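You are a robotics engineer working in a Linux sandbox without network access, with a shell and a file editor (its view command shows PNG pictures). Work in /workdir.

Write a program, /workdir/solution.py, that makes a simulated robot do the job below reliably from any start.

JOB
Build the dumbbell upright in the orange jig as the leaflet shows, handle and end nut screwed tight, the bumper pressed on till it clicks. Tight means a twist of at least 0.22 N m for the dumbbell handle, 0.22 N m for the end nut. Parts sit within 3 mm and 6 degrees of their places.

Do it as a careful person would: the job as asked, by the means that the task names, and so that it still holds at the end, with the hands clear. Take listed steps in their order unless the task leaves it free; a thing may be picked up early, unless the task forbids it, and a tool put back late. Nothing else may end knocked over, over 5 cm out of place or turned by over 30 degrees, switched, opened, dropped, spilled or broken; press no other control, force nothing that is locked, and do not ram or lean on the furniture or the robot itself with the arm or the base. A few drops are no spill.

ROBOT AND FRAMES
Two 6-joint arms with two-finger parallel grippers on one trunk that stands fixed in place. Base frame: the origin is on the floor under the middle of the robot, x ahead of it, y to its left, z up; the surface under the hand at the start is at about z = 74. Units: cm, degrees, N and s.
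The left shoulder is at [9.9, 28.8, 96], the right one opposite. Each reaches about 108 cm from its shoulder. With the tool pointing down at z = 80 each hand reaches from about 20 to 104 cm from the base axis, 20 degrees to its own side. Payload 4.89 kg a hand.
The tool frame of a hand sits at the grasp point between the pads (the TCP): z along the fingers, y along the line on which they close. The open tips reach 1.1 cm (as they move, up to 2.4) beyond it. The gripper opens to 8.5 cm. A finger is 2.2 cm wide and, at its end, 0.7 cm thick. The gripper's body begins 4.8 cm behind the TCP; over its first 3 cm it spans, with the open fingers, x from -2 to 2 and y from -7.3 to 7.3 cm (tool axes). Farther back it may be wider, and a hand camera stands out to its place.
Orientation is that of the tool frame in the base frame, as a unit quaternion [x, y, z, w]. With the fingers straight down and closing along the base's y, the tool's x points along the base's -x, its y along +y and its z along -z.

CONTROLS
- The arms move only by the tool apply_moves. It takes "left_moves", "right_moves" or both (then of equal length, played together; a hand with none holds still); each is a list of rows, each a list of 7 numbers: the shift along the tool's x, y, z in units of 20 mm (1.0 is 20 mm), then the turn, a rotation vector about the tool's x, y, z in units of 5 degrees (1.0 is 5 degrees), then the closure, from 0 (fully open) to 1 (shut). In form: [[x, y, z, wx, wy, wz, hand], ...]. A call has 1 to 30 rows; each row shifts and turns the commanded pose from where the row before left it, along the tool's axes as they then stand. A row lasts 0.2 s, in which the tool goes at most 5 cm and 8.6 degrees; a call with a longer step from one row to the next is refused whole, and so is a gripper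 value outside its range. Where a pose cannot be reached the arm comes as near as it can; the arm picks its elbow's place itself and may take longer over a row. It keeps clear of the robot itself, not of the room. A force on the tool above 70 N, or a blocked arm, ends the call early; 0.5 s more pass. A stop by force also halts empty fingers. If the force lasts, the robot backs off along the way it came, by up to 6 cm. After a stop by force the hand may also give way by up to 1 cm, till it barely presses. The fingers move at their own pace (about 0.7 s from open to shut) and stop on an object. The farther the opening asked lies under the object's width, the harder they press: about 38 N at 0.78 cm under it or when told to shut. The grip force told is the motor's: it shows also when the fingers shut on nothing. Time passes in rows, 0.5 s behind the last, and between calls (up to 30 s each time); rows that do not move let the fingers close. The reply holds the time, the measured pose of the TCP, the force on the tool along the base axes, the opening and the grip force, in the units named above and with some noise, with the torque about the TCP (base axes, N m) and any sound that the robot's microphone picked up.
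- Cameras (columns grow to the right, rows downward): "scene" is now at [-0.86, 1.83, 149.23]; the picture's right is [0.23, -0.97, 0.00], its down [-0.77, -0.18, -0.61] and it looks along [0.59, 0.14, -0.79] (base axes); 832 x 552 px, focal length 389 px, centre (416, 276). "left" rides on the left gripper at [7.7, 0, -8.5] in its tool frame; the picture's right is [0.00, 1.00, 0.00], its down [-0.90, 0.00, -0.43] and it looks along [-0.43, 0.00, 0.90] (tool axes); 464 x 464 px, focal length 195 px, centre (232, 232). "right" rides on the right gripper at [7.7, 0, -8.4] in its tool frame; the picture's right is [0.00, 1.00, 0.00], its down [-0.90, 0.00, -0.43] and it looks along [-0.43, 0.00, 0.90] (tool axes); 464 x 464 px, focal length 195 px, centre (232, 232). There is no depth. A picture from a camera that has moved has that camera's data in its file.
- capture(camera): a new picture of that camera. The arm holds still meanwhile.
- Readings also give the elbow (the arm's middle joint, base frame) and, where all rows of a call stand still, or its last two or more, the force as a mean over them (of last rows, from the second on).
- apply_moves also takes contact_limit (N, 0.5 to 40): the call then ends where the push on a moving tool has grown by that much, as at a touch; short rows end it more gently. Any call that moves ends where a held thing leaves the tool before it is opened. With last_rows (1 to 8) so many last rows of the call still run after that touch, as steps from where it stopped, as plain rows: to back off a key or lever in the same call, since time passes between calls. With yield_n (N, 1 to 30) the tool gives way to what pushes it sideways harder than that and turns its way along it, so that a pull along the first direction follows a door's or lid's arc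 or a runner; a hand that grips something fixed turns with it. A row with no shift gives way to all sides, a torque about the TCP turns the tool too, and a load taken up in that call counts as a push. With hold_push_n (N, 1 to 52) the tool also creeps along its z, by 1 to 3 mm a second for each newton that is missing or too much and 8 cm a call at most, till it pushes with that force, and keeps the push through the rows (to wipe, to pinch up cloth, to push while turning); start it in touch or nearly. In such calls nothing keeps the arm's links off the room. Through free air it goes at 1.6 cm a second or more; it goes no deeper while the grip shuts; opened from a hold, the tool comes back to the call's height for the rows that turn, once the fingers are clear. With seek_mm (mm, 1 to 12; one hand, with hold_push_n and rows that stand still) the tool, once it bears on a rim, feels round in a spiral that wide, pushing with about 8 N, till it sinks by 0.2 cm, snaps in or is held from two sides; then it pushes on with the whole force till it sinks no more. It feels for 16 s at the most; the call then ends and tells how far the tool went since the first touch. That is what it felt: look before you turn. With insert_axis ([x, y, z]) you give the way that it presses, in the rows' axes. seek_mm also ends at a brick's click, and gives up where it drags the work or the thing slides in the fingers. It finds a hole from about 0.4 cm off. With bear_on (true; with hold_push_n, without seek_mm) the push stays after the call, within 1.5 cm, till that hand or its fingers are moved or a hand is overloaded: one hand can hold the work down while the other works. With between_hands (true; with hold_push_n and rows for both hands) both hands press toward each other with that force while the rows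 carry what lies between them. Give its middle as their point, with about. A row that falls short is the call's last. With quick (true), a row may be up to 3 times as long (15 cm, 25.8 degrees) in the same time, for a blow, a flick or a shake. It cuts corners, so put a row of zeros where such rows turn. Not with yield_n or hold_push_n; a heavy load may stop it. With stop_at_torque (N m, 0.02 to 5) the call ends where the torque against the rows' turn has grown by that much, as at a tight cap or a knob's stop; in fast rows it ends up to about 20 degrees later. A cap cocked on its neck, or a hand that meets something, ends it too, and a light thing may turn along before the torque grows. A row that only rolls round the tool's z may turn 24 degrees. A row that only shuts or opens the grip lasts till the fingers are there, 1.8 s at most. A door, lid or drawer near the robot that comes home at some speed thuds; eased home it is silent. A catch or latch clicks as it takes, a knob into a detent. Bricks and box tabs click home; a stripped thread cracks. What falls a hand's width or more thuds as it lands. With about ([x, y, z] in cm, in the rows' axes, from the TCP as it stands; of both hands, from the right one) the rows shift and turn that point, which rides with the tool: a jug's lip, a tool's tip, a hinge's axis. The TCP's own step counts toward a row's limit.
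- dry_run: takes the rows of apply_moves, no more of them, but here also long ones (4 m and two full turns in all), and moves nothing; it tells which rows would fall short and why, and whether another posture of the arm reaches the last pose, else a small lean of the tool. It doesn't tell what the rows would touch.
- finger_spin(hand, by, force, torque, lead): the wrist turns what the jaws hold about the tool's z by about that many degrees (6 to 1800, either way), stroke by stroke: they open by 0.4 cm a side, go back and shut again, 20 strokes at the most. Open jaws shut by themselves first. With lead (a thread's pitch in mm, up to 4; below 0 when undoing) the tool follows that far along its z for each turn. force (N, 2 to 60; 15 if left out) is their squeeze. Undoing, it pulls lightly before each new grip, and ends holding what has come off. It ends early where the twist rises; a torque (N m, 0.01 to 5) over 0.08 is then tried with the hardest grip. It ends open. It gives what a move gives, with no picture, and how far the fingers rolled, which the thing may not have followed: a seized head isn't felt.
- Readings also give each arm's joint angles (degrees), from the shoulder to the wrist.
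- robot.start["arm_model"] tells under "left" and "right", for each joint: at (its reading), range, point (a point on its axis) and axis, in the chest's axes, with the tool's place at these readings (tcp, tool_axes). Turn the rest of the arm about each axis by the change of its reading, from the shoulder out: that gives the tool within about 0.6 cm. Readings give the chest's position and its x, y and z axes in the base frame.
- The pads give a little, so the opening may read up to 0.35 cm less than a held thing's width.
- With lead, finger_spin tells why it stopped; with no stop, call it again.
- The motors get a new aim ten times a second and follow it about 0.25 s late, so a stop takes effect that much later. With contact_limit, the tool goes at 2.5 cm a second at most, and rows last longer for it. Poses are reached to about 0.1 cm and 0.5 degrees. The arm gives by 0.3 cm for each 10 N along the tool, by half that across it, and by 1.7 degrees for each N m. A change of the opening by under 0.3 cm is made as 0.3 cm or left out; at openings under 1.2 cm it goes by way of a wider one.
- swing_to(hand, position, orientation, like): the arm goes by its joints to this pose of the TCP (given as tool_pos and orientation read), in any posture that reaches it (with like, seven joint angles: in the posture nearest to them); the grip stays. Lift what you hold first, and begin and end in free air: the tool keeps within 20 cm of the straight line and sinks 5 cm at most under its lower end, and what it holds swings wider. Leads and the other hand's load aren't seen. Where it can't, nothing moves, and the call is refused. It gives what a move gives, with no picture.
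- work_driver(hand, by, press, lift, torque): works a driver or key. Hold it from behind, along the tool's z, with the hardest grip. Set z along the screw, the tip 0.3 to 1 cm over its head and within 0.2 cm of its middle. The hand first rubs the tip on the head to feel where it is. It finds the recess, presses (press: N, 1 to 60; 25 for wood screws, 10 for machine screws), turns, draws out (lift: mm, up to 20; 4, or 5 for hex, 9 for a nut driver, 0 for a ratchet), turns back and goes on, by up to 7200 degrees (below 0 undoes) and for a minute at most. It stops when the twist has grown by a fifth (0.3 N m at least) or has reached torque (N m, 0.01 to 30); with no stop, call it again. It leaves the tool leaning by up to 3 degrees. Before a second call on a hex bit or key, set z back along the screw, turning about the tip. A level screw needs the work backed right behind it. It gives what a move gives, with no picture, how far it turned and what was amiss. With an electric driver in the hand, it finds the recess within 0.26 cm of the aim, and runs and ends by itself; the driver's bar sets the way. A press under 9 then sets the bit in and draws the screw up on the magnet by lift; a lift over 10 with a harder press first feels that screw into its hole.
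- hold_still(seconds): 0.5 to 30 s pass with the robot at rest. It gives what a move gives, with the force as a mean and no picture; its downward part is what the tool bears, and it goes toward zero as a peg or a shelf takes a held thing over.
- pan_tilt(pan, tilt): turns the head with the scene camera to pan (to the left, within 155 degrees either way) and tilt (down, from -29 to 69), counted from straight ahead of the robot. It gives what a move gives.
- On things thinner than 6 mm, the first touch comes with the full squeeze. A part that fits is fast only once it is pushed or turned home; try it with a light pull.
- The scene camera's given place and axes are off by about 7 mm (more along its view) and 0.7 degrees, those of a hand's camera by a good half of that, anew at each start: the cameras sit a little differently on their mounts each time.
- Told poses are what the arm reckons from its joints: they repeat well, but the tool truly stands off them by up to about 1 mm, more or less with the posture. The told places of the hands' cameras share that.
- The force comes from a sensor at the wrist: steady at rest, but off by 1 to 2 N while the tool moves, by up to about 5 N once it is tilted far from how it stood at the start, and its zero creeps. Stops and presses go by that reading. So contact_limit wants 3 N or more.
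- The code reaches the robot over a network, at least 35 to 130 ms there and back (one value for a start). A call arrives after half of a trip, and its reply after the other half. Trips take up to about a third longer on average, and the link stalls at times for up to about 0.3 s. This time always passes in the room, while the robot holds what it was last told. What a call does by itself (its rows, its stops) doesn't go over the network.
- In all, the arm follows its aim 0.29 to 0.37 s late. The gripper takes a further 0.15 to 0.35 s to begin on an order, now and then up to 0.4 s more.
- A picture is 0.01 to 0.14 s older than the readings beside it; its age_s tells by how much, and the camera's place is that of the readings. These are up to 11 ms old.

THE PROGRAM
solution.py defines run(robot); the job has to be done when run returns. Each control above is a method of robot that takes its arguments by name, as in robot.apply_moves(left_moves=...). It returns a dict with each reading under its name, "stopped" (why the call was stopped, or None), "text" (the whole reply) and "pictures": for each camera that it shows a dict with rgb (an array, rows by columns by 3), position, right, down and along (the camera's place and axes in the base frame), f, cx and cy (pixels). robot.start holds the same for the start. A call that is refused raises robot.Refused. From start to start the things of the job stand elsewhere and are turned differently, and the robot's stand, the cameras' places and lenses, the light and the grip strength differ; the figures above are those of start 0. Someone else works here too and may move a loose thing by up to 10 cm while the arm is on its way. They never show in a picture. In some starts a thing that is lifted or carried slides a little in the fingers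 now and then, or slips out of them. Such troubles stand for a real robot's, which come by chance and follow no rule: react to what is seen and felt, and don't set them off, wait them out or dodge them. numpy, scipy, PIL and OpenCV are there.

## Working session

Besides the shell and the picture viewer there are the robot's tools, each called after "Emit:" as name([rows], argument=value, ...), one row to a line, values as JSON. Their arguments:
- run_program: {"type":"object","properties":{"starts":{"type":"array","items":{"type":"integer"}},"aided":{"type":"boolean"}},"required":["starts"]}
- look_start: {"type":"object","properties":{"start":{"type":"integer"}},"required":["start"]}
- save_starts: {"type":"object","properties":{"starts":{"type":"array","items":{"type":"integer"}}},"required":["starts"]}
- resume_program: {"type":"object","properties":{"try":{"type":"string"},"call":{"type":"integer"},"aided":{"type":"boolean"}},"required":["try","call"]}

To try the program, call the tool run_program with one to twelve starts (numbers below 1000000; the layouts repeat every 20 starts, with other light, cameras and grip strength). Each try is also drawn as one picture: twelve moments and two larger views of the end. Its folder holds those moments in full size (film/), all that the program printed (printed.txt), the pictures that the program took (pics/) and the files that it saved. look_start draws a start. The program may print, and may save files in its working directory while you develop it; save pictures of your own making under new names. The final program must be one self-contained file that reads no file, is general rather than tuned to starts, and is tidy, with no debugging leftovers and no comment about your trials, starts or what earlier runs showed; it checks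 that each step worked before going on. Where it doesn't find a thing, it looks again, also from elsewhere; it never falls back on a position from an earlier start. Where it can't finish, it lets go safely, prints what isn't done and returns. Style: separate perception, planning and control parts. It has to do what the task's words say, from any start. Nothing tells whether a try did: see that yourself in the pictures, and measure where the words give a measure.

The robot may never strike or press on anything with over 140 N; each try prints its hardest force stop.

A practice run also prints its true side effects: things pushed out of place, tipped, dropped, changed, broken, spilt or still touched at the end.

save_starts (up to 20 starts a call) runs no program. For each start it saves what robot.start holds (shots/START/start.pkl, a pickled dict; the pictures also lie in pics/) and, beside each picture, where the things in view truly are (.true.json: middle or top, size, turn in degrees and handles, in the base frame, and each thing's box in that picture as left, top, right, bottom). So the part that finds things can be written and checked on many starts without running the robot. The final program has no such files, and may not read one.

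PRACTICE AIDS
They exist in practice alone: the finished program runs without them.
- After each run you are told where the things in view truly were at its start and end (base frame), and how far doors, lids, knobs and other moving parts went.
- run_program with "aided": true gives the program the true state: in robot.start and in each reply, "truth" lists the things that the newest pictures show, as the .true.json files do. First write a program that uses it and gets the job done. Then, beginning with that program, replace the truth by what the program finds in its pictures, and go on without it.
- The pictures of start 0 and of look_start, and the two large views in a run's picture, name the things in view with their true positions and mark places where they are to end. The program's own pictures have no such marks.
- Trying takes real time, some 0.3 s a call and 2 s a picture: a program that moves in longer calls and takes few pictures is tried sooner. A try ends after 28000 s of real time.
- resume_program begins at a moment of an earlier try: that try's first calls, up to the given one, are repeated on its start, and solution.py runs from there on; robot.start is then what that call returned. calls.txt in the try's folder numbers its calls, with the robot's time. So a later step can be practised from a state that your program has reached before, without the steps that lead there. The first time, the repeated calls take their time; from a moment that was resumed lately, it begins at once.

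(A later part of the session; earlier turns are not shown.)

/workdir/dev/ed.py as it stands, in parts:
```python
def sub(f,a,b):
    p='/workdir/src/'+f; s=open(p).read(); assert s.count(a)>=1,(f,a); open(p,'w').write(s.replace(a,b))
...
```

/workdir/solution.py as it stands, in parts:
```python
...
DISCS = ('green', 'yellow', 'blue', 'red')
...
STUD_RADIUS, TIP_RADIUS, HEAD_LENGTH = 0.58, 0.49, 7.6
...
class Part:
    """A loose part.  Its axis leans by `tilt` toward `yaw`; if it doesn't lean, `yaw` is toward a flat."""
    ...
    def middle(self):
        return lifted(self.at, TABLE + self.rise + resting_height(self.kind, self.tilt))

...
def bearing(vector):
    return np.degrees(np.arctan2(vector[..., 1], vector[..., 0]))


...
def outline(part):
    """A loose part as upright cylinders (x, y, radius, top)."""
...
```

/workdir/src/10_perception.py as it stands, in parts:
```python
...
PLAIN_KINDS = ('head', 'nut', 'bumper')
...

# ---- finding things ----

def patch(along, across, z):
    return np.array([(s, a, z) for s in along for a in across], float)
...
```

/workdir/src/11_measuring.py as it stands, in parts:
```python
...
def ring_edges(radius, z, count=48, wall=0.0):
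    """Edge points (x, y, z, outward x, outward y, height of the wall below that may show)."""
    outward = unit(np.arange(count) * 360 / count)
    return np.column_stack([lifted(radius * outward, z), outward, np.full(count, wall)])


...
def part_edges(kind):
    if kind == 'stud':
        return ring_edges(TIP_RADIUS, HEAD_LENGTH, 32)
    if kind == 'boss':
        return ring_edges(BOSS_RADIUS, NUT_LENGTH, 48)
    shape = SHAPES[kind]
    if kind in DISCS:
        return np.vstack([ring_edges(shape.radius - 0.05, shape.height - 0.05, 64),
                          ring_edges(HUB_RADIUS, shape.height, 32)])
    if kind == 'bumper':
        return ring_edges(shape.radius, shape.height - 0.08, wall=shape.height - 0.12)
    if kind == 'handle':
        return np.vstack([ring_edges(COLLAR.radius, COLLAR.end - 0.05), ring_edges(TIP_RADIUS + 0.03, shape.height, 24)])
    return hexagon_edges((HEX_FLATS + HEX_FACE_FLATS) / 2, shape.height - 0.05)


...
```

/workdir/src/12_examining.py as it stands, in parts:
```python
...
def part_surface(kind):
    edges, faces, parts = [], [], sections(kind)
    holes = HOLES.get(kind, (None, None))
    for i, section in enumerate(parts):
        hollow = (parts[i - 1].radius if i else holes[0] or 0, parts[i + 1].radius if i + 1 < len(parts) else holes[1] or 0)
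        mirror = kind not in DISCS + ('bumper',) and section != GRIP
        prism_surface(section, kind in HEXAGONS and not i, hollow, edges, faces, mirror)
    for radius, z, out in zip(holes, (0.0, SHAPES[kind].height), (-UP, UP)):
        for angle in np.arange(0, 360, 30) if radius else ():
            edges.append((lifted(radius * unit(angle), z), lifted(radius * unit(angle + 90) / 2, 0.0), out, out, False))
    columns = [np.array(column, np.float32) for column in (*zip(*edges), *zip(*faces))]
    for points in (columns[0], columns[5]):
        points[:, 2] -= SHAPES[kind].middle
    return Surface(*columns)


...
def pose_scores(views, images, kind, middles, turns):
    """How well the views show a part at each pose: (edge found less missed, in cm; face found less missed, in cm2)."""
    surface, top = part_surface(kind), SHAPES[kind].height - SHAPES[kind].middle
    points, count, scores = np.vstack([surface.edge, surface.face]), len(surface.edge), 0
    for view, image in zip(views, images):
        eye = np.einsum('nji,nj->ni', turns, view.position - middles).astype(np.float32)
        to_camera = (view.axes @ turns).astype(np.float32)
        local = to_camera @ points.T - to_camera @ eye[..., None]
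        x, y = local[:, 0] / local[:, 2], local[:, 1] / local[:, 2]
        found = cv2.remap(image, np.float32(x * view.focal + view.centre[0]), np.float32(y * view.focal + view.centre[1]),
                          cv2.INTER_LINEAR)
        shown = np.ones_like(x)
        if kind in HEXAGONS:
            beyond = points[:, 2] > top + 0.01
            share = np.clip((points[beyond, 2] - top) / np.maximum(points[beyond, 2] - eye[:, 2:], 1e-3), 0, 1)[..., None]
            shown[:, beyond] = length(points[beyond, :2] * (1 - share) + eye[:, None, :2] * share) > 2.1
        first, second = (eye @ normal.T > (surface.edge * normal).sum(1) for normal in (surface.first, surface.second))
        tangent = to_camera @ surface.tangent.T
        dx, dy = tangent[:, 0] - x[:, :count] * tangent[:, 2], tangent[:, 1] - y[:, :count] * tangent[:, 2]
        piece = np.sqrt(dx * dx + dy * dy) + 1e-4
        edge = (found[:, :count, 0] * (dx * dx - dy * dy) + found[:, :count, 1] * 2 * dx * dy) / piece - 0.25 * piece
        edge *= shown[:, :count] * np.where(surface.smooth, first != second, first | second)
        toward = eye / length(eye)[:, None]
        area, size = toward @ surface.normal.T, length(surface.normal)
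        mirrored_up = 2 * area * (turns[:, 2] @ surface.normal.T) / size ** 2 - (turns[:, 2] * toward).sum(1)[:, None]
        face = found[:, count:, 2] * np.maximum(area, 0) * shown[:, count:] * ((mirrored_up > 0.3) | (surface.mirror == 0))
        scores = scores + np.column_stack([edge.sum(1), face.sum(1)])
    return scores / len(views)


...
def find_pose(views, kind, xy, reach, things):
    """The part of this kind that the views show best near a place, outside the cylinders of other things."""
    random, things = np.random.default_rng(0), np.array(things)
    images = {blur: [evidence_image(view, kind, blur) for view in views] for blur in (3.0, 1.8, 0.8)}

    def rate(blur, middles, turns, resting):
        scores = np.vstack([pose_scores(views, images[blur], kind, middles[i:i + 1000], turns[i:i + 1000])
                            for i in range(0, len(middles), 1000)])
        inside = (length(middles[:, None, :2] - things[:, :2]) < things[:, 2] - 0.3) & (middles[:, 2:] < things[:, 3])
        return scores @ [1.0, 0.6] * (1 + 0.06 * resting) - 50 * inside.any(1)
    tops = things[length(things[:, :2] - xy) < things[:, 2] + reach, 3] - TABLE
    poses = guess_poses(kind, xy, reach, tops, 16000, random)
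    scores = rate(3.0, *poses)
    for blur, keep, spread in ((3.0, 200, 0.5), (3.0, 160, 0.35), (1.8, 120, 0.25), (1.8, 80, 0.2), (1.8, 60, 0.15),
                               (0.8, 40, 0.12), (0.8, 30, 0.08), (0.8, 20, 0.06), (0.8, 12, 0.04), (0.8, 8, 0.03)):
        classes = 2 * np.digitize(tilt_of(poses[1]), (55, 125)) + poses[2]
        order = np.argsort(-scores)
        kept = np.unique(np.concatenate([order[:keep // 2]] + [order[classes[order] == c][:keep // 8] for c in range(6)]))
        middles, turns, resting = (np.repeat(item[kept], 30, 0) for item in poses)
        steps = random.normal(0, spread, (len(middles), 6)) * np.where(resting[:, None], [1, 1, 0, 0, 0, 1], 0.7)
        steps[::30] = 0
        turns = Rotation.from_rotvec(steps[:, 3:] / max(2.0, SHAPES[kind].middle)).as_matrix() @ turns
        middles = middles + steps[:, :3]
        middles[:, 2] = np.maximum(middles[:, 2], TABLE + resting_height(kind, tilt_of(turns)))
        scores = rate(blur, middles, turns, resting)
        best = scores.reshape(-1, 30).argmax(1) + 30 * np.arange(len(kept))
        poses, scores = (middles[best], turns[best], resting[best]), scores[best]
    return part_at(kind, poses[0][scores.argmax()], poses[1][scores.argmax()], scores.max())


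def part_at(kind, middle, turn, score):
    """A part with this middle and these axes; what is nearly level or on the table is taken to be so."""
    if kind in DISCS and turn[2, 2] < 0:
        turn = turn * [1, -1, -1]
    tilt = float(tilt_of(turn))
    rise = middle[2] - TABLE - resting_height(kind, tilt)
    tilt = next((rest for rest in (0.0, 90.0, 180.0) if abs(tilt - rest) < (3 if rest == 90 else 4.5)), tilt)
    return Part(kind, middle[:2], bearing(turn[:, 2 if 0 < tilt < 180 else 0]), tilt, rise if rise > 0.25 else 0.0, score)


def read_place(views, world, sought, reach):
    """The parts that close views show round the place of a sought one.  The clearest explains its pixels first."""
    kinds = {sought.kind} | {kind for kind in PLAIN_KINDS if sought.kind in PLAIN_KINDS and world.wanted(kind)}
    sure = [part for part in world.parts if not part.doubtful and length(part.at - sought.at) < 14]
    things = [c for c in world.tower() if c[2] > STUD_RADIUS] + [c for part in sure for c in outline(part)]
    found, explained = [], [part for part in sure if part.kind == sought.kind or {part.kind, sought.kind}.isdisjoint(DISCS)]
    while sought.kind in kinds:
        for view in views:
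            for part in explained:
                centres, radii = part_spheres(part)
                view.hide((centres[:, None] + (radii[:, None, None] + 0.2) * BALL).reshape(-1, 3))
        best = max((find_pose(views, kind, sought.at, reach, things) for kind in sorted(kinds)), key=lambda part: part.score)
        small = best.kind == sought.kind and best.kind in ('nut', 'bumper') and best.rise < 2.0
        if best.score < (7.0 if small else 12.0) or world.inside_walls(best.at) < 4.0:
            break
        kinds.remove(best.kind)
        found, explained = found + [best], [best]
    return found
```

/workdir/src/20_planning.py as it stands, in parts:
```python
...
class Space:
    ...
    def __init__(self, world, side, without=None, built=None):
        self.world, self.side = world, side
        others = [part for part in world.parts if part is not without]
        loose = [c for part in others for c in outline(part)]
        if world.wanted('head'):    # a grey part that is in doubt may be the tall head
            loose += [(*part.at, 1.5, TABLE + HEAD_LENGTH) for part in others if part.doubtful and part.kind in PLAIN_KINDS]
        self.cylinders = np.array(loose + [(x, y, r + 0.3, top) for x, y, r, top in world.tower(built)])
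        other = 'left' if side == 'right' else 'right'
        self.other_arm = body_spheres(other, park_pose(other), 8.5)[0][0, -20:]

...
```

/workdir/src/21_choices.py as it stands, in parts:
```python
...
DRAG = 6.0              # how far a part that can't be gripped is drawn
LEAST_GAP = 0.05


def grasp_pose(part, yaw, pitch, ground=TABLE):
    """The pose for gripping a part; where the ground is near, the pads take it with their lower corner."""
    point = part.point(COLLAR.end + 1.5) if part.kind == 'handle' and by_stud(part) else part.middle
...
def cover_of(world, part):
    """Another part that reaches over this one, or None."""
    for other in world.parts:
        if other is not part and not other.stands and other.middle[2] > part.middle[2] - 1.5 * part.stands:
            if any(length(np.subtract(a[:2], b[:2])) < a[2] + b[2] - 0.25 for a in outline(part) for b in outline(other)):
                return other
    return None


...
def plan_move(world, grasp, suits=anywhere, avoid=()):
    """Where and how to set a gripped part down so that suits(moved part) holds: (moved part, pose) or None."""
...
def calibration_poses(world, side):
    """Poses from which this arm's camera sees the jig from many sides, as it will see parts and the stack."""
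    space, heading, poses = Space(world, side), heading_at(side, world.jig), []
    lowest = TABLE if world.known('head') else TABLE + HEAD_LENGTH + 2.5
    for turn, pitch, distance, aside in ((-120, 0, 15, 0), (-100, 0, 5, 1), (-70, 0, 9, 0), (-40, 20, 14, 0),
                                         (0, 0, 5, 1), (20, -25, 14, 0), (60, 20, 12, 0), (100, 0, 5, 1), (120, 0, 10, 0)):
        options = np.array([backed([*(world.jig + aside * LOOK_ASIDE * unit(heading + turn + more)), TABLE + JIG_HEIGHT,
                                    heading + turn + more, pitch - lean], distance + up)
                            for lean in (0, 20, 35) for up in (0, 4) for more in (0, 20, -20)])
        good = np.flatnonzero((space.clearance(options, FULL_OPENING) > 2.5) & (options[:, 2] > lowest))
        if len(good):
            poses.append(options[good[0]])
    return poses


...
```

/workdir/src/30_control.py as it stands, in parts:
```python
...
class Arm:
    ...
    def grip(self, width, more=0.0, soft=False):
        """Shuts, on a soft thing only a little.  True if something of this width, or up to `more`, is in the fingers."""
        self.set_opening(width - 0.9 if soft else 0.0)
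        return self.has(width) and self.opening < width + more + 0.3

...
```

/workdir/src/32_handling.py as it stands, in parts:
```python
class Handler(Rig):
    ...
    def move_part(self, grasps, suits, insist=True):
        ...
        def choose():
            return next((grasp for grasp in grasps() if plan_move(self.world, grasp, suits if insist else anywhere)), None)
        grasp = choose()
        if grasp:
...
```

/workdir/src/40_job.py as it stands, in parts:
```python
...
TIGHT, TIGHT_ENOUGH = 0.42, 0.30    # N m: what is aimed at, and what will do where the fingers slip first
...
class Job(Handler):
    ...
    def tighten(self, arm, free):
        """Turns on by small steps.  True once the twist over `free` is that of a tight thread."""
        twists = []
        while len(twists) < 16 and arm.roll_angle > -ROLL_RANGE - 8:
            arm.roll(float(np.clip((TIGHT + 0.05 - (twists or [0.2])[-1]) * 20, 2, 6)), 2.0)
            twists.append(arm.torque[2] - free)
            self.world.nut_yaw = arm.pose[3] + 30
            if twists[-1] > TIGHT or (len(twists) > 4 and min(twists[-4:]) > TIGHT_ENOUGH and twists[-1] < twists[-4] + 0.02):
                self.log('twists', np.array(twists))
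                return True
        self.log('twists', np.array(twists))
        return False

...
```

```bash
cd /workdir && cat > dev/e1.py <<'E'
from ed import *
sub('11_measuring.py','''COLLAR.end - 0.05), ring_edges(TIP_RADIUS''','''COLLAR.end - 0.05),
                          ring_edges(TIP_RADIUS''')
f='12_examining.py'
sub(f,'''if i else holes[0] or 0, parts[i + 1]''','''if i else holes[0] or 0,
                  parts[i + 1]''')
sub(f,'''        found = cv2.remap(image, np.float32(x * view.focal + view.centre[0]), np.float32(y * view.focal + view.centre[1]),
                          cv2.INTER_LINEAR)
''','''        columns, rows = np.float32(x * view.focal + view.centre[0]), np.float32(y * view.focal + view.centre[1])
        found = cv2.remap(image, columns, rows, cv2.INTER_LINEAR)
''')
sub(f,'''            share = np.clip((points[beyond, 2] - top) / np.maximum(points[beyond, 2] - eye[:, 2:], 1e-3), 0, 1)[..., None]
''','''            height = points[beyond, 2]
            share = np.clip((height - top) / np.maximum(height - eye[:, 2:], 1e-3), 0, 1)[..., None]
''')
sub(f,'''        face = found[:, count:, 2] * np.maximum(area, 0) * shown[:, count:] * ((mirrored_up > 0.3) | (surface.mirror == 0))
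''','''        own_colour = (mirrored_up > 0.3) | (surface.mirror == 0)
        face = found[:, count:, 2] * np.maximum(area, 0) * shown[:, count:] * own_colour
''')
sub(f,'''        kept = np.unique(np.concatenate([order[:keep // 2]] + [order[classes[order] == c][:keep // 8] for c in range(6)]))
''','''        best_of_class = [order[classes[order] == c][:keep // 8] for c in range(6)]
        kept = np.unique(np.concatenate([order[:keep // 2], *best_of_class]))
''')
sub(f,'''    return Part(kind, middle[:2], bearing(turn[:, 2 if 0 < tilt < 180 else 0]), tilt, rise if rise > 0.25 else 0.0, score)
''','''    yaw = bearing(turn[:, 2 if 0 < tilt < 180 else 0])
    return Part(kind, middle[:2], yaw, tilt, rise if rise > 0.25 else 0.0, score)
''')
sub(f,'''    found, explained = [], [part for part in sure if part.kind == sought.kind or {part.kind, sought.kind}.isdisjoint(DISCS)]
''','''    explained = [part for part in sure if part.kind == sought.kind or {part.kind, sought.kind}.isdisjoint(DISCS)]
    found = []
''')
sub(f,'''for kind in sorted(kinds)), key=''','''for kind in sorted(kinds)),
                   key=''')
sub('20_planning.py','''for part in others if part.doubtful and part.kind in PLAIN_KINDS]''','''for part in others
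                      if part.doubtful and part.kind in PLAIN_KINDS]''')
sub('21_choices.py','''< a[2] + b[2] - 0.25 for a in outline(part) for b''','''< a[2] + b[2] - 0.25
                   for a in outline(part) for b''')
sub('21_choices.py','''    for turn, pitch, distance, aside in ((-120, 0, 15, 0), (-100, 0, 5, 1), (-70, 0, 9, 0), (-40, 20, 14, 0),
                                         (0, 0, 5, 1), (20, -25, 14, 0), (60, 20, 12, 0), (100, 0, 5, 1), (120, 0, 10, 0)):
''','''    for turn, pitch, distance, aside in CALIBRATION_VIEWS:
''')
sub('21_choices.py','''LEAST_GAP = 0.05
''','''LEAST_GAP = 0.05
# turn from the arm's heading, pitch, distance, and whether the camera (not the tool) is over the jig
CALIBRATION_VIEWS = ((-120, 0, 15, 0), (-100, 0, 5, 1), (-70, 0, 9, 0), (-40, 20, 14, 0), (0, 0, 5, 1),
                     (20, -25, 14, 0), (60, 20, 12, 0), (100, 0, 5, 1), (120, 0, 10, 0))
''')
sub('30_control.py','''"""Shuts, on a soft thing only a little.  True if something of this width, or up to `more`, is in the fingers."""''','''"""Shuts, on a soft thing only a little.  True if a thing of this width, or up to `more` wider, is held."""''')
sub('32_handling.py','''            return next((grasp for grasp in grasps() if plan_move(self.world, grasp, suits if insist else anywhere)), None)
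''','''            needed = suits if insist else anywhere
            return next((grasp for grasp in grasps() if plan_move(self.world, grasp, needed)), None)
''')
sub('40_job.py','''            if twists[-1] > TIGHT or (len(twists) > 4 and min(twists[-4:]) > TIGHT_ENOUGH and twists[-1] < twists[-4] + 0.02):
''','''            slipping = len(twists) > 4 and twists[-1] < twists[-4] + 0.02
            if twists[-1] > TIGHT or (slipping and min(twists[-4:]) > TIGHT_ENOUGH):
''')
sub('10_perception.py','''# ---- finding things ----

def patch''','''# ---- finding things ----

def patch''')
E
dev/py dev/e1.py; python build.py && awk 'length>120{print FILENAME": "FNR": "length}' solution.py; python build.py dev/debug.py && python -c "import solution" && dev/py dev/t3.py | head -4 | cut -c1-120
```

```text
028_start20 v46 nut    nut:23.2/0 bumper:10.8/180 [] 2s
028_start20 v95 bumper bumper:13.2/90 [('end bumpe', 90, 75.6)] 1s
028_start22 v85 bumper bumper:16.1/0 [('end nut', 0, 98.6), ('end bumpe', 0, 99.9)] 1s
028_start22 v90 bumper bumper:10.4/0 [('end nut', 0, 98.6)] 1sTraceback (most recent call last):
  File "/workdir/dev/t3.py", line 32, in <module>
    for r in P.imap(f,jobs): print(r,flush=True)
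                             ~~~~~^^^^^^^^^^^^^^
BrokenPipeError: [Errno 32] Broken pipe
Exception ignored on flushing sys.stdout:
BrokenPipeError: [Errno 32] Broken pipe
```

Emit:
run_program(starts=[100,101,102,103,104,105,106,107,108,109])

```text
start 100: the program ran to its end; ended at 342 s after 187 calls; force stops 0; side effects: none; picture: runs/033_start100/film.png
truly, at the start (base frame, cm): studded head middle [62.7, 31.7, 77.8], turned 178.0 degrees; green weight disc middle [91.4, -11.0, 74.5], turned 171.0 degrees; yellow weight disc middle [70.6, 38.7, 74.5], turned 90.0 degrees; blue weight disc middle [44.5, 18.1, 74.6], turned 34.0 degrees; red weight disc middle [45.3, 28.1, 74.7], turned -100.0 degrees; red weight disc middle [53.3, 40.7, 74.7], turned 162.0 degrees; blue weight disc middle [75.7, 9.4, 74.6], turned -131.0 degrees; yellow weight disc middle [54.8, 21.1, 74.5], turned 140.0 degrees; green weight disc middle [74.6, -18.5, 74.5], turned -112.0 degrees; dumbbell handle middle [48.0, -13.0, 75.9], turned -124.0 degrees; end nut middle [77.8, 19.2, 75.2], turned 140.0 degrees; end bumper middle [48.9, 9.1, 74.6], turned 69.0 degrees; leaflet middle [88.4, 46.3, 87.3], turned -95.0 degrees
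truly, at the end (base frame, cm): studded head middle [67.8, 18.8, 78.4], turned 149.0 degrees; green weight disc middle [91.5, -12.1, 74.5], turned 171.0 degrees; yellow weight disc middle [67.8, 18.7, 77.9], turned 72.0 degrees; blue weight disc middle [44.5, 18.1, 74.6], turned 34.0 degrees; red weight disc middle [45.3, 28.1, 74.7], turned -100.0 degrees; red weight disc middle [67.9, 18.7, 80.4], turned 138.0 degrees; blue weight disc middle [67.9, 18.7, 79.1], turned 156.0 degrees; yellow weight disc middle [54.8, 21.1, 74.5], turned 140.0 degrees; green weight disc middle [67.8, 18.7, 76.9], turned -166.0 degrees; dumbbell handle middle [48.0, -13.0, 75.9], turned -124.0 degrees; end nut middle [62.1, 0.3, 75.2], turned 122.0 degrees; end bumper middle [48.9, 9.1, 74.6], turned 69.0 degrees
stopped: Trouble('step 6 could not be done')
on withdrawing: the right arm fell short
on withdrawing: a pose is out of reach
not done: handle, red, blue, yellow, green, nut, bumper

start 101: the program ran to its end; ended at 921 s after 432 calls; force stops 0; side effects: none; picture: runs/033_start101/film.png
truly, at the start (base frame, cm): studded head middle [64.9, 22.5, 77.8], turned 130.0 degrees; green weight disc middle [55.2, 13.1, 74.5], turned 78.0 degrees; yellow weight disc middle [53.7, 25.8, 74.5], turned 62.0 degrees; blue weight disc middle [50.7, -23.9, 74.6], turned 30.0 degrees; red weight disc middle [55.3, 45.2, 74.7], turned 105.0 degrees; red weight disc middle [43.5, 21.9, 74.7], turned -2.0 degrees; blue weight disc middle [48.9, -4.2, 74.6], turned -178.0 degrees; yellow weight disc middle [64.7, 33.0, 74.5], turned 66.0 degrees; green weight disc middle [67.2, -24.5, 74.5], turned 3.0 degrees; dumbbell handle middle [70.6, 15.0, 75.9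], turned -119.0 degrees; end nut middle [53.7, 5.3, 75.2], turned -66.0 degrees; end bumper middle [63.8, -1.6, 74.6], turned 116.0 degrees; leaflet middle [90.9, 35.0, 87.3], turned -90.0 degrees
truly, at the end (base frame, cm): studded head middle [62.8, 13.8, 78.4], turned 146.0 degrees; green weight disc middle [62.8, 13.8, 96.9], turned 73.0 degrees; yellow weight disc middle [62.8, 13.8, 95.8], turned 49.0 degrees; blue weight disc middle [62.8, 13.8, 79.1], turned 55.0 degrees; red weight disc middle [62.8, 13.9, 80.4], turned 68.0 degrees; red weight disc middle [62.8, 13.9, 93.4], turned -8.0 degrees; blue weight disc middle [62.8, 13.9, 94.7], turned -159.0 degrees; yellow weight disc middle [62.8, 13.9, 77.9], turned 39.0 degrees; green weight disc middle [62.8, 13.9, 76.9], turned 30.0 degrees; dumbbell handle middle [62.8, 13.8, 89.8], turned 131.0 degrees; end nut middle [62.8, 13.8, 98.6], turned 11.0 degrees; end bumper middle [62.8, 13.8, 99.8], turned 67.0 degrees
the dumbbell is built

start 102: the program ran to its end; ended at 702 s after 347 calls; force stops 0; side effects: none; picture: runs/033_start102/film.png
truly, at the start (base frame, cm): studded head middle [54.5, 26.0, 77.8], turned 159.0 degrees; green weight disc middle [47.8, -2.1, 74.5], turned -110.0 degrees; yellow weight disc middle [66.4, 10.3, 74.5], turned -158.0 degrees; blue weight disc middle [50.5, -10.8, 74.6], turned 21.0 degrees; red weight disc middle [56.7, 37.4, 74.7], turned 164.0 degrees; red weight disc middle [70.0, 31.2, 74.7], turned 37.0 degrees; blue weight disc middle [65.2, -2.8, 74.6], turned -65.0 degrees; yellow weight disc middle [36.4, 29.1, 74.5], turned -165.0 degrees; green weight disc middle [61.6, -15.2, 74.5], turned -79.0 degrees;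 dumbbell handle middle [86.2, -15.8, 75.9], turned -154.0 degrees; end nut middle [39.3, 11.3, 75.2], turned -165.0 degrees; end bumper middle [70.0, -28.0, 74.6], turned 60.0 degrees; leaflet middle [85.7, 23.8, 87.3], turned -90.0 degrees
truly, at the end (base frame, cm): studded head middle [57.8, 3.8, 78.4], turned 147.0 degrees; green weight disc middle [57.9, 3.8, 96.9], turned -111.0 degrees; yellow weight disc middle [57.8, 3.8, 95.8], turned -168.0 degrees; blue weight disc middle [57.9, 3.8, 79.1], turned 32.0 degrees; red weight disc middle [57.9, 3.8, 80.4], turned 126.0 degrees; red weight disc middle [57.8, 3.8, 93.4], turned 9.0 degrees; blue weight disc middle [57.8, 3.9, 94.7], turned -89.0 degrees; yellow weight disc middle [57.9, 3.8, 77.9], turned 166.0 degrees; green weight disc middle [57.8, 3.7, 76.9], turned -70.0 degrees; dumbbell handle middle [57.8, 3.8, 89.8], turned -106.0 degrees; end nut middle [57.8, 3.8, 98.6], turned -107.0 degrees; end bumper middle [57.8, 3.8, 99.8], turned 89.0 degrees
the dumbbell is built

start 103: the program ran to its end; ended at 852 s after 427 calls; force stops 0; side effects: none; picture: runs/033_start103/film.png
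truly, at the start (base frame, cm): studded head middle [55.6, 31.9, 77.8], turned -45.0 degrees; green weight disc middle [68.3, -6.7, 74.5], turned -87.0 degrees; yellow weight disc middle [61.4, 14.5, 74.5], turned 63.0 degrees; blue weight disc middle [87.9, -9.3, 74.6], turned 156.0 degrees; red weight disc middle [76.5, -4.1, 74.7], turned 108.0 degrees; red weight disc middle [72.2, 33.7, 74.7], turned 103.0 degrees; blue weight disc middle [55.2, -6.1, 74.6], turned -156.0 degrees; yellow weight disc middle [78.2, 20.6, 74.5], turned -59.0 degrees; green weight disc middle [79.0, -16.1, 74.5], turned 47.0 degrees; dumbbell handle middle [65.3, -21.1, 75.9], turned 145.0 degrees; end nut middle [80.1, -31.2, 75.2], turned -2.0 degrees; end bumper middle [56.5, 7.4, 74.6], turned 9.0 degrees
truly, at the end (base frame, cm): green weight disc middle [67.8, 3.8, 96.9], turned -91.0 degrees; yellow weight disc middle [67.8, 3.8, 95.8], turned 52.0 degrees; blue weight disc middle [67.8, 3.8, 79.1], turned -170.0 degrees; red weight disc middle [67.8, 3.8, 93.4], turned 105.0 degrees; red weight disc middle [67.8, 3.9, 80.4], turned 74.0 degrees; blue weight disc middle [67.8, 3.8, 94.7], turned -175.0 degrees; yellow weight disc middle [67.7, 3.9, 77.9], turned -94.0 degrees; dumbbell handle middle [67.8, 3.8, 89.8], turned -98.0 degrees; end nut middle [67.8, 3.8, 98.6], turned 63.0 degrees; end bumper middle [67.8, 3.8, 99.8], turned 12.0 degrees
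the dumbbell is built

start 104: the program ran to its end; ended at 717 s after 365 calls; force stops 0; side effects: none; picture: runs/033_start104/film.png
truly, at the start (base frame, cm): studded head middle [69.5, 17.8, 77.8], turned -83.0 degrees; green weight disc middle [67.5, -1.5, 74.5], turned -65.0 degrees; yellow weight disc middle [68.2, 28.3, 74.5], turned 85.0 degrees; blue weight disc middle [54.6, -26.4, 74.6], turned 6.0 degrees; red weight disc middle [53.8, 53.0, 74.7], turned -28.0 degrees; red weight disc middle [44.1, 29.9, 74.7], turned 1.0 degrees; blue weight disc middle [44.7, 7.7, 74.6], turned 170.0 degrees; yellow weight disc middle [54.6, 40.9, 74.5], turned -9.0 degrees; green weight disc middle [53.0, 2.5, 74.5], turned -177.0 degrees; dumbbell handle middle [44.7, -10.3, 75.9], turned -128.0 degrees; end nut middle [51.5, 17.5, 75.2], turned -64.0 degrees; end bumper middle [64.8, -17.4, 74.6], turned 144.0 degrees; leaflet middle [85.9, 25.3, 87.3], turned -92.0 degrees
truly, at the end (base frame, cm): studded head middle [57.8, 13.8, 78.4], turned -93.0 degrees; green weight disc middle [57.9, 13.8, 76.9], turned -59.0 degrees; yellow weight disc middle [57.8, 13.8, 95.8], turned 66.0 degrees; blue weight disc middle [57.9, 13.8, 79.1], turned 33.0 degrees; red weight disc middle [57.9, 13.8, 80.4], turned -76.0 degrees; red weight disc middle [57.8, 13.8, 93.4], turned -18.0 degrees; blue weight disc middle [57.8, 13.8, 94.7], turned -180.0 degrees; yellow weight disc middle [57.9, 13.8, 77.9], turned -43.0 degrees; green weight disc middle [57.8, 13.8, 96.9], turned -174.0 degrees; dumbbell handle middle [57.8, 13.8, 89.8], turned -142.0 degrees; end nut middle [57.8, 13.8, 98.6], turned -40.0 degrees; end bumper middle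 [57.8, 13.8, 99.8], turned 170.0 degrees
the dumbbell is built

start 105: the program ran to its end; ended at 689 s after 350 calls; force stops 0; side effects: none; picture: runs/033_start105/film.png
truly, at the start (base frame, cm): studded head middle [50.4, 49.6, 77.8], turned 96.0 degrees; green weight disc middle [36.5, 10.8, 74.5], turned -1.0 degrees; yellow weight disc middle [46.0, 28.4, 74.5], turned -113.0 degrees; blue weight disc middle [35.2, -20.1, 74.6], turned -31.0 degrees; red weight disc middle [68.5, 50.3, 74.7], turned 45.0 degrees; red weight disc middle [65.9, 24.1, 74.7], turned 83.0 degrees; blue weight disc middle [50.0, 16.1, 74.6], turned -89.0 degrees; yellow weight disc middle [56.3, 37.8, 74.5], turned -92.0 degrees; green weight disc middle [54.0, -11.5, 74.5], turned -77.0 degrees; dumbbell handle middle [71.5, -4.7, 75.9], turned -32.0 degrees; end nut middle [69.1, 15.7, 75.2], turned -36.0 degrees; end bumper middle [73.2, 8.1, 74.6], turned -81.0 degrees; leaflet middle [85.4, 35.1, 87.3], turned -94.0 degrees
truly, at the end (base frame, cm): green weight disc middle [57.8, 13.8, 96.9], turned 9.0 degrees; yellow weight disc middle [57.9, 13.8, 95.8], turned -130.0 degrees; blue weight disc middle [57.8, 13.8, 94.7], turned 5.0 degrees; red weight disc middle [57.8, 13.7, 80.4], turned 6.0 degrees; red weight disc middle [57.9, 13.8, 93.4], turned 70.0 degrees; blue weight disc middle [57.9, 13.8, 79.1], turned -93.0 degrees; yellow weight disc middle [57.9, 13.8, 77.9], turned -121.0 degrees; green weight disc middle [57.9, 13.8, 76.9], turned -58.0 degrees; dumbbell handle middle [57.8, 13.8, 89.8], turned -95.0 degrees; end nut middle [57.8, 13.8, 98.6], turned 12.0 degrees; end bumper middle [57.8, 13.8, 99.8], turned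 -71.0 degrees
the dumbbell is built

start 106: the program ran to its end; ended at 773 s after 387 calls; force stops 0; side effects: none; picture: runs/033_start106/film.png
truly, at the start (base frame, cm): studded head middle [64.0, 2.9, 77.8], turned 146.0 degrees; green weight disc middle [42.1, 1.6, 74.5], turned -133.0 degrees; yellow weight disc middle [69.2, 42.1, 74.5], turned -41.0 degrees; blue weight disc middle [64.5, -7.5, 74.6], turned -102.0 degrees; red weight disc middle [60.9, 31.6, 74.7], turned 144.0 degrees; red weight disc middle [70.3, 22.8, 74.7], turned 108.0 degrees; blue weight disc middle [89.1, -9.7, 74.6], turned 158.0 degrees; yellow weight disc middle [58.9, 13.5, 74.5], turned -156.0 degrees; green weight disc middle [79.2, 6.4, 74.5], turned 38.0 degrees; dumbbell handle middle [76.5, -13.3, 75.9], turned 88.0 degrees; end nut middle [54.9, -1.0, 75.2], turned -120.0 degrees; end bumper middle [75.7, 14.3, 74.6], turned -144.0 degrees
truly, at the end (base frame, cm): green weight disc middle [67.7, 8.8, 96.9], turned -122.0 degrees; yellow weight disc middle [67.8, 8.7, 77.9], turned -75.0 degrees; blue weight disc middle [67.8, 8.8, 94.7], turned -154.0 degrees; red weight disc middle [67.8, 8.8, 80.4], turned 119.0 degrees; red weight disc middle [67.8, 8.8, 93.4], turned 93.0 degrees; blue weight disc middle [67.8, 8.8, 79.1], turned 161.0 degrees; yellow weight disc middle [67.8, 8.7, 95.8], turned -162.0 degrees; dumbbell handle middle [67.8, 8.8, 89.8], turned 166.0 degrees; end nut middle [67.8, 8.8, 98.6], turned -55.0 degrees; end bumper middle [67.8, 8.8, 99.8], turned -150.0 degrees
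the dumbbell is built

start 107: the program ran to its end; ended at 822 s after 405 calls; force stops 0; side effects: none; picture: runs/033_start107/film.png
truly, at the start (base frame, cm): studded head middle [78.7, 15.9, 77.8], turned -19.0 degrees; green weight disc middle [57.4, -20.9, 74.5], turned -111.0 degrees; yellow weight disc middle [53.7, 31.6, 74.5], turned -34.0 degrees; blue weight disc middle [54.9, -5.3, 74.6], turned 45.0 degrees; red weight disc middle [64.2, 45.0, 74.7], turned -8.0 degrees; red weight disc middle [65.3, 30.3, 74.7], turned -121.0 degrees; blue weight disc middle [71.8, -0.7, 74.6], turned -67.0 degrees; yellow weight disc middle [74.6, 23.9, 74.5], turned 158.0 degrees; green weight disc middle [91.8, -5.5, 74.5], turned 143.0 degrees; dumbbell handle middle [55.1, 12.0, 75.9], turned 95.0 degrees; end nut middle [87.2, 6.2, 75.2], turned 36.0 degrees; end bumper middle [79.5, 8.7, 74.6], turned -98.0 degrees
truly, at the end (base frame, cm): green weight disc middle [67.9, 13.8, 76.9], turned -130.0 degrees; yellow weight disc middle [67.9, 13.8, 77.9], turned -54.0 degrees; blue weight disc middle [67.9, 13.8, 79.1], turned 1.0 degrees; red weight disc middle [67.8, 13.8, 80.4], turned -44.0 degrees; red weight disc middle [67.8, 13.8, 93.4], turned -138.0 degrees; blue weight disc middle [67.8, 13.8, 94.7], turned -139.0 degrees; yellow weight disc middle [67.7, 13.8, 95.8], turned 147.0 degrees; green weight disc middle [67.7, 13.8, 96.9], turned 78.0 degrees; dumbbell handle middle [67.8, 13.8, 89.8], turned -152.0 degrees; end nut middle [67.8, 13.8, 98.6], turned 69.0 degrees; end bumper middle [67.8, 13.8, 99.8], turned -79.0 degrees
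the dumbbell is built

start 108: the program ran to its end; ended at 767 s after 377 calls; force stops 0; side effects: none; picture: runs/033_start108/film.png
truly, at the start (base frame, cm): studded head middle [76.3, 51.8, 77.8], turned -62.0 degrees; green weight disc middle [52.6, -19.1, 74.5], turned 78.0 degrees; yellow weight disc middle [71.0, 41.2, 74.5], turned 16.0 degrees; blue weight disc middle [50.1, -3.3, 74.6], turned 82.0 degrees; red weight disc middle [63.3, 30.2, 74.7], turned -84.0 degrees; red weight disc middle [75.5, 23.1, 74.7], turned 66.0 degrees; blue weight disc middle [77.6, 12.5, 74.6], turned -48.0 degrees; yellow weight disc middle [50.6, 40.9, 74.5], turned -162.0 degrees; green weight disc middle [80.5, 2.8, 74.5], turned 91.0 degrees; dumbbell handle middle [56.7, -13.6, 75.9], turned -130.0 degrees; end nut middle [59.5, 3.3, 75.2], turned -27.0 degrees; end bumper middle [57.7, 12.7, 74.6], turned 156.0 degrees
truly, at the end (base frame, cm): green weight disc middle [62.8, 18.7, 96.9], turned 23.0 degrees; yellow weight disc middle [62.8, 18.8, 95.8], turned -6.0 degrees; blue weight disc middle [62.8, 18.7, 79.1], turned 102.0 degrees; red weight disc middle [62.8, 18.7, 93.4], turned -66.0 degrees; red weight disc middle [62.8, 18.8, 80.4], turned 56.0 degrees; blue weight disc middle [62.8, 18.8, 94.7], turned -122.0 degrees; yellow weight disc middle [62.8, 18.8, 77.9], turned 168.0 degrees; green weight disc middle [62.8, 18.8, 76.9], turned 96.0 degrees; dumbbell handle middle [62.8, 18.8, 89.8], turned -136.0 degrees; end nut middle [62.8, 18.8, 98.6], turned 15.0 degrees; end bumper middle [62.8, 18.8, 99.8], turned 170.0 degrees
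the dumbbell is built

start 109: the program ran to its end; ended at 813 s after 414 calls; force stops 0; side effects: none; picture: runs/033_start109/film.png
truly, at the start (base frame, cm): studded head middle [36.4, 3.5, 77.8], turned 118.0 degrees; green weight disc middle [40.7, -19.3, 74.5], turned 74.0 degrees; yellow weight disc middle [47.2, 9.9, 74.5], turned -178.0 degrees; blue weight disc middle [50.8, -18.0, 74.6], turned -144.0 degrees; red weight disc middle [64.1, 5.3, 74.7], turned 130.0 degrees; red weight disc middle [62.7, 23.8, 74.7], turned -111.0 degrees; blue weight disc middle [62.3, -29.0, 74.6], turned 14.0 degrees; yellow weight disc middle [50.6, 27.9, 74.5], turned -21.0 degrees; green weight disc middle [48.5, -1.4, 74.5], turned -166.0 degrees; dumbbell handle middle [54.0, -31.2, 75.9], turned 9.0 degrees; end nut middle [83.6, -12.6, 75.2], turned -140.0 degrees; end bumper middle [64.5, -19.1, 74.6], turned -162.0 degrees; leaflet middle [81.0, 20.8, 87.3], turned -90.0 degrees; balm tin middle [53.8, -77.0, 75.1], turned -82.0 degrees; sports tape roll middle [42.8, -77.0, 75.2], turned 90.0 degrees
truly, at the end (base frame, cm): studded head middle [57.8, -1.2, 78.4], turned 147.0 degrees; green weight disc middle [57.8, -1.1, 76.9], turned 84.0 degrees; yellow weight disc middle [57.8, -1.1, 95.8], turned 176.0 degrees; blue weight disc middle [57.8, -1.2, 79.1], turned -134.0 degrees; red weight disc middle [57.8, -1.2, 93.4], turned -178.0 degrees; red weight disc middle [57.7, -1.2, 80.4], turned -136.0 degrees; blue weight disc middle [57.8, -1.1, 94.7], turned 36.0 degrees; yellow weight disc middle [57.8, -1.2, 77.9], turned -52.0 degrees; green weight disc middle [57.8, -1.1, 96.9], turned -162.0 degrees; dumbbell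 handle middle [57.8, -1.2, 89.8], turned -170.0 degrees; end nut middle [57.8, -1.2, 98.6], turned -55.0 degrees; end bumper middle [57.8, -1.2, 99.8], turned -138.0 degrees
the dumbbell is built
```

```bash
cd /workdir; ls runs | tail -15; cat runs/033_start100/printed.txt | tail -30; echo; tail -80 runs/033_start100/log.txt
```

```text
030_start38
030_start39
032_start24
032_start26
032_start46
033_start100
033_start101
033_start102
033_start103
033_start104
033_start105
033_start106
033_start107
033_start108
033_start109
stopped: Trouble('step 6 could not be done')
on withdrawing: the right arm fell short
on withdrawing: a pose is out of reach
not done: handle, red, blue, yellow, green, nut, bumper

  86.2 c57 advance 1
  94.2 c60   view 21
  94.2 c60 stack [ 0.03 -0.04]
  94.2 c60 take green [ 74.98 -18.83] right [ 74.98 -18.83  76.3    7.96   0.  ] 6.40 6.10
  96.9 c62   view 22
 104.8 c66   took [ 74.6  -18.58] 1.00 [ 74.59 -18.6   76.32   8.19   0.  ] 6.10 4.62
 113.8 c69 touch green (0, 0) 0.06 5.90 [-0.1  0.7  1.2] [-0.07 -0.04  0.01]
 115.2 c70 advance 1
 115.2 c70 fasten 1
 116.7 c71 advance 2
 124.7 c74   view 23
 124.7 c74 stack [ 0.02 -0.06]
 124.7 c74 take yellow [70.81 38.83] left [70.81 38.83 76.23  9.12  0.  ] 6.80 4.48
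 126.8 c76   view 24
 134.8 c80   took [70.62 38.7 ] 0.99 [70.58 38.7  76.21  9.03  0.  ] 4.64 5.03
 143.3 c84 touch yellow (0, 0) 0.06 4.90 [-0.2  0.4  0.3] [-0.03 -0.06  0.02]
 144.7 c85 advance 2
 144.7 c85 fasten 2
 146.3 c86 advance 3
 154.2 c89   view 25
 154.2 c89 stack [ 0.01 -0.1 ]
 154.2 c89 take blue [75.96  9.23] right [75.96  9.23 76.15 27.33  0.  ] 7.20 2.67
 157.6 c91   view 26
 165.8 c95   took [75.75  9.39] 1.00 [75.77  9.43 76.18 27.49  0.  ] 2.46 5.47
 177.2 c101 touch blue (0, 0) 0.06 3.78 [ 0.  -0.1 -0.8] [0.03 0.   0.01]
 178.5 c102 advance 3
 178.5 c102 fasten 3
 179.9 c103 advance 4
 187.9 c106   view 27
 187.9 c106 stack [ 0.08 -0.06]
 187.9 c106 take red [53.29 40.62] left [53.29 40.62 76.06 14.79  0.  ] 7.60 5.86
 190.6 c108   view 28
 198.8 c112   took [53.28 40.64] 1.00 [53.33 40.63 76.03 14.81  0.  ] 5.86 5.81
 210.2 c119 touch red (0, 0) 0.02 2.55 [ 0.   0.2 -1.5] [-0.01 -0.01  0.  ]
 211.6 c120 advance 4
 211.6 c120 fasten 4
 212.9 c121 advance 5
 212.9 c121 take green [ 91.67 -11.12] right [ 91.51 -11.15  76.51  11.36 -15.  ] 6.40 6.09
 223.1 c124   view 29
 233.5 c128   ! right stopped in row 3 (right hand): the held thing left the tool [] [ 91.19 -10.98  81.35] 3.60
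 233.5 c128 PRINT step 6: the green part slipped out of the fingers
 236.7 c130 survey
 240.6 c132   view 30
 240.6 c132   parts yel[54.8 21.1] blu[44.4 17.7] red[45.3 28. ] han[ 49.7 -11.4]90 nut[78.2 19.1] bum[48.8  8.5] gre[ 91.5 -11.9]?
 240.6 c132 advance 5
 240.6 c132 advance 5
 240.6 c132 examine green [ 91.54 -11.87]
 246.2 c134   view 31
 250.7 c136   view 32
 254.4 c138   view 33
 258.3 c140   view 34
 258.3 c140 found ('green', array([ 91.27, -11.78]), -77, 0, 0.0, np.float64(26.6))
 258.3 c140 advance 5
 258.3 c140 take nut [78.22 19.11] left [78.22 19.11 76.41 30.    0.  ] 5.70 1.18
 269.4 c143   view 35
 279.9 c148   took [77.77 19.15] 0.69 [77.77 19.12 76.44 49.8   0.  ] 1.69 4.01
 279.9 c148 set_down left
 290.8 c153   put [61.98  0.27]
 290.8 c153 advance 5
 290.8 c153 take green [ 91.27 -11.78] right [ 91.11 -11.81  76.51  11.   -15.  ] 6.40 6.09
 301.2 c156   view 36
 312.5 c161   ! right stopped in row 3 (right hand): the held thing left the tool [] [ 91.31 -11.81  81.14] 2.99
 312.5 c161 PRINT step 6: the green part slipped out of the fingers
 315.9 c163 survey
 315.9 c163 PRINT step 6: a pose is out of reach
 318.6 c165 PRINT step 6: the right arm fell short
 321.0 c167 PRINT step 6: the right arm fell short
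 323.3 c169 PRINT step 6: the right arm fell short
 325.7 c171 PRINT step 6: the right arm fell short
 327.9 c173 PRINT step 6: the right arm fell short
 329.8 c175 PRINT step 6: the right arm fell short
 331.8 c177 PRINT step 6: the right arm fell short
 333.7 c179 PRINT step 6: the right arm fell short
 335.7 c181 PRINT step 6: the right arm fell short
 337.6 c183 PRINT step 6: the right arm fell short
 339.6 c185 PRINT step 6: the right arm fell short
 339.6 c185 PRINT stopped: Trouble('step 6 could not be done')
 341.6 c187 PRINT on withdrawing: the right arm fell short
 341.6 c187 PRINT on withdrawing: a pose is out of reach
 341.6 c187 PRINT not done: handle, red, blue, yellow, green, nut, bumper
```

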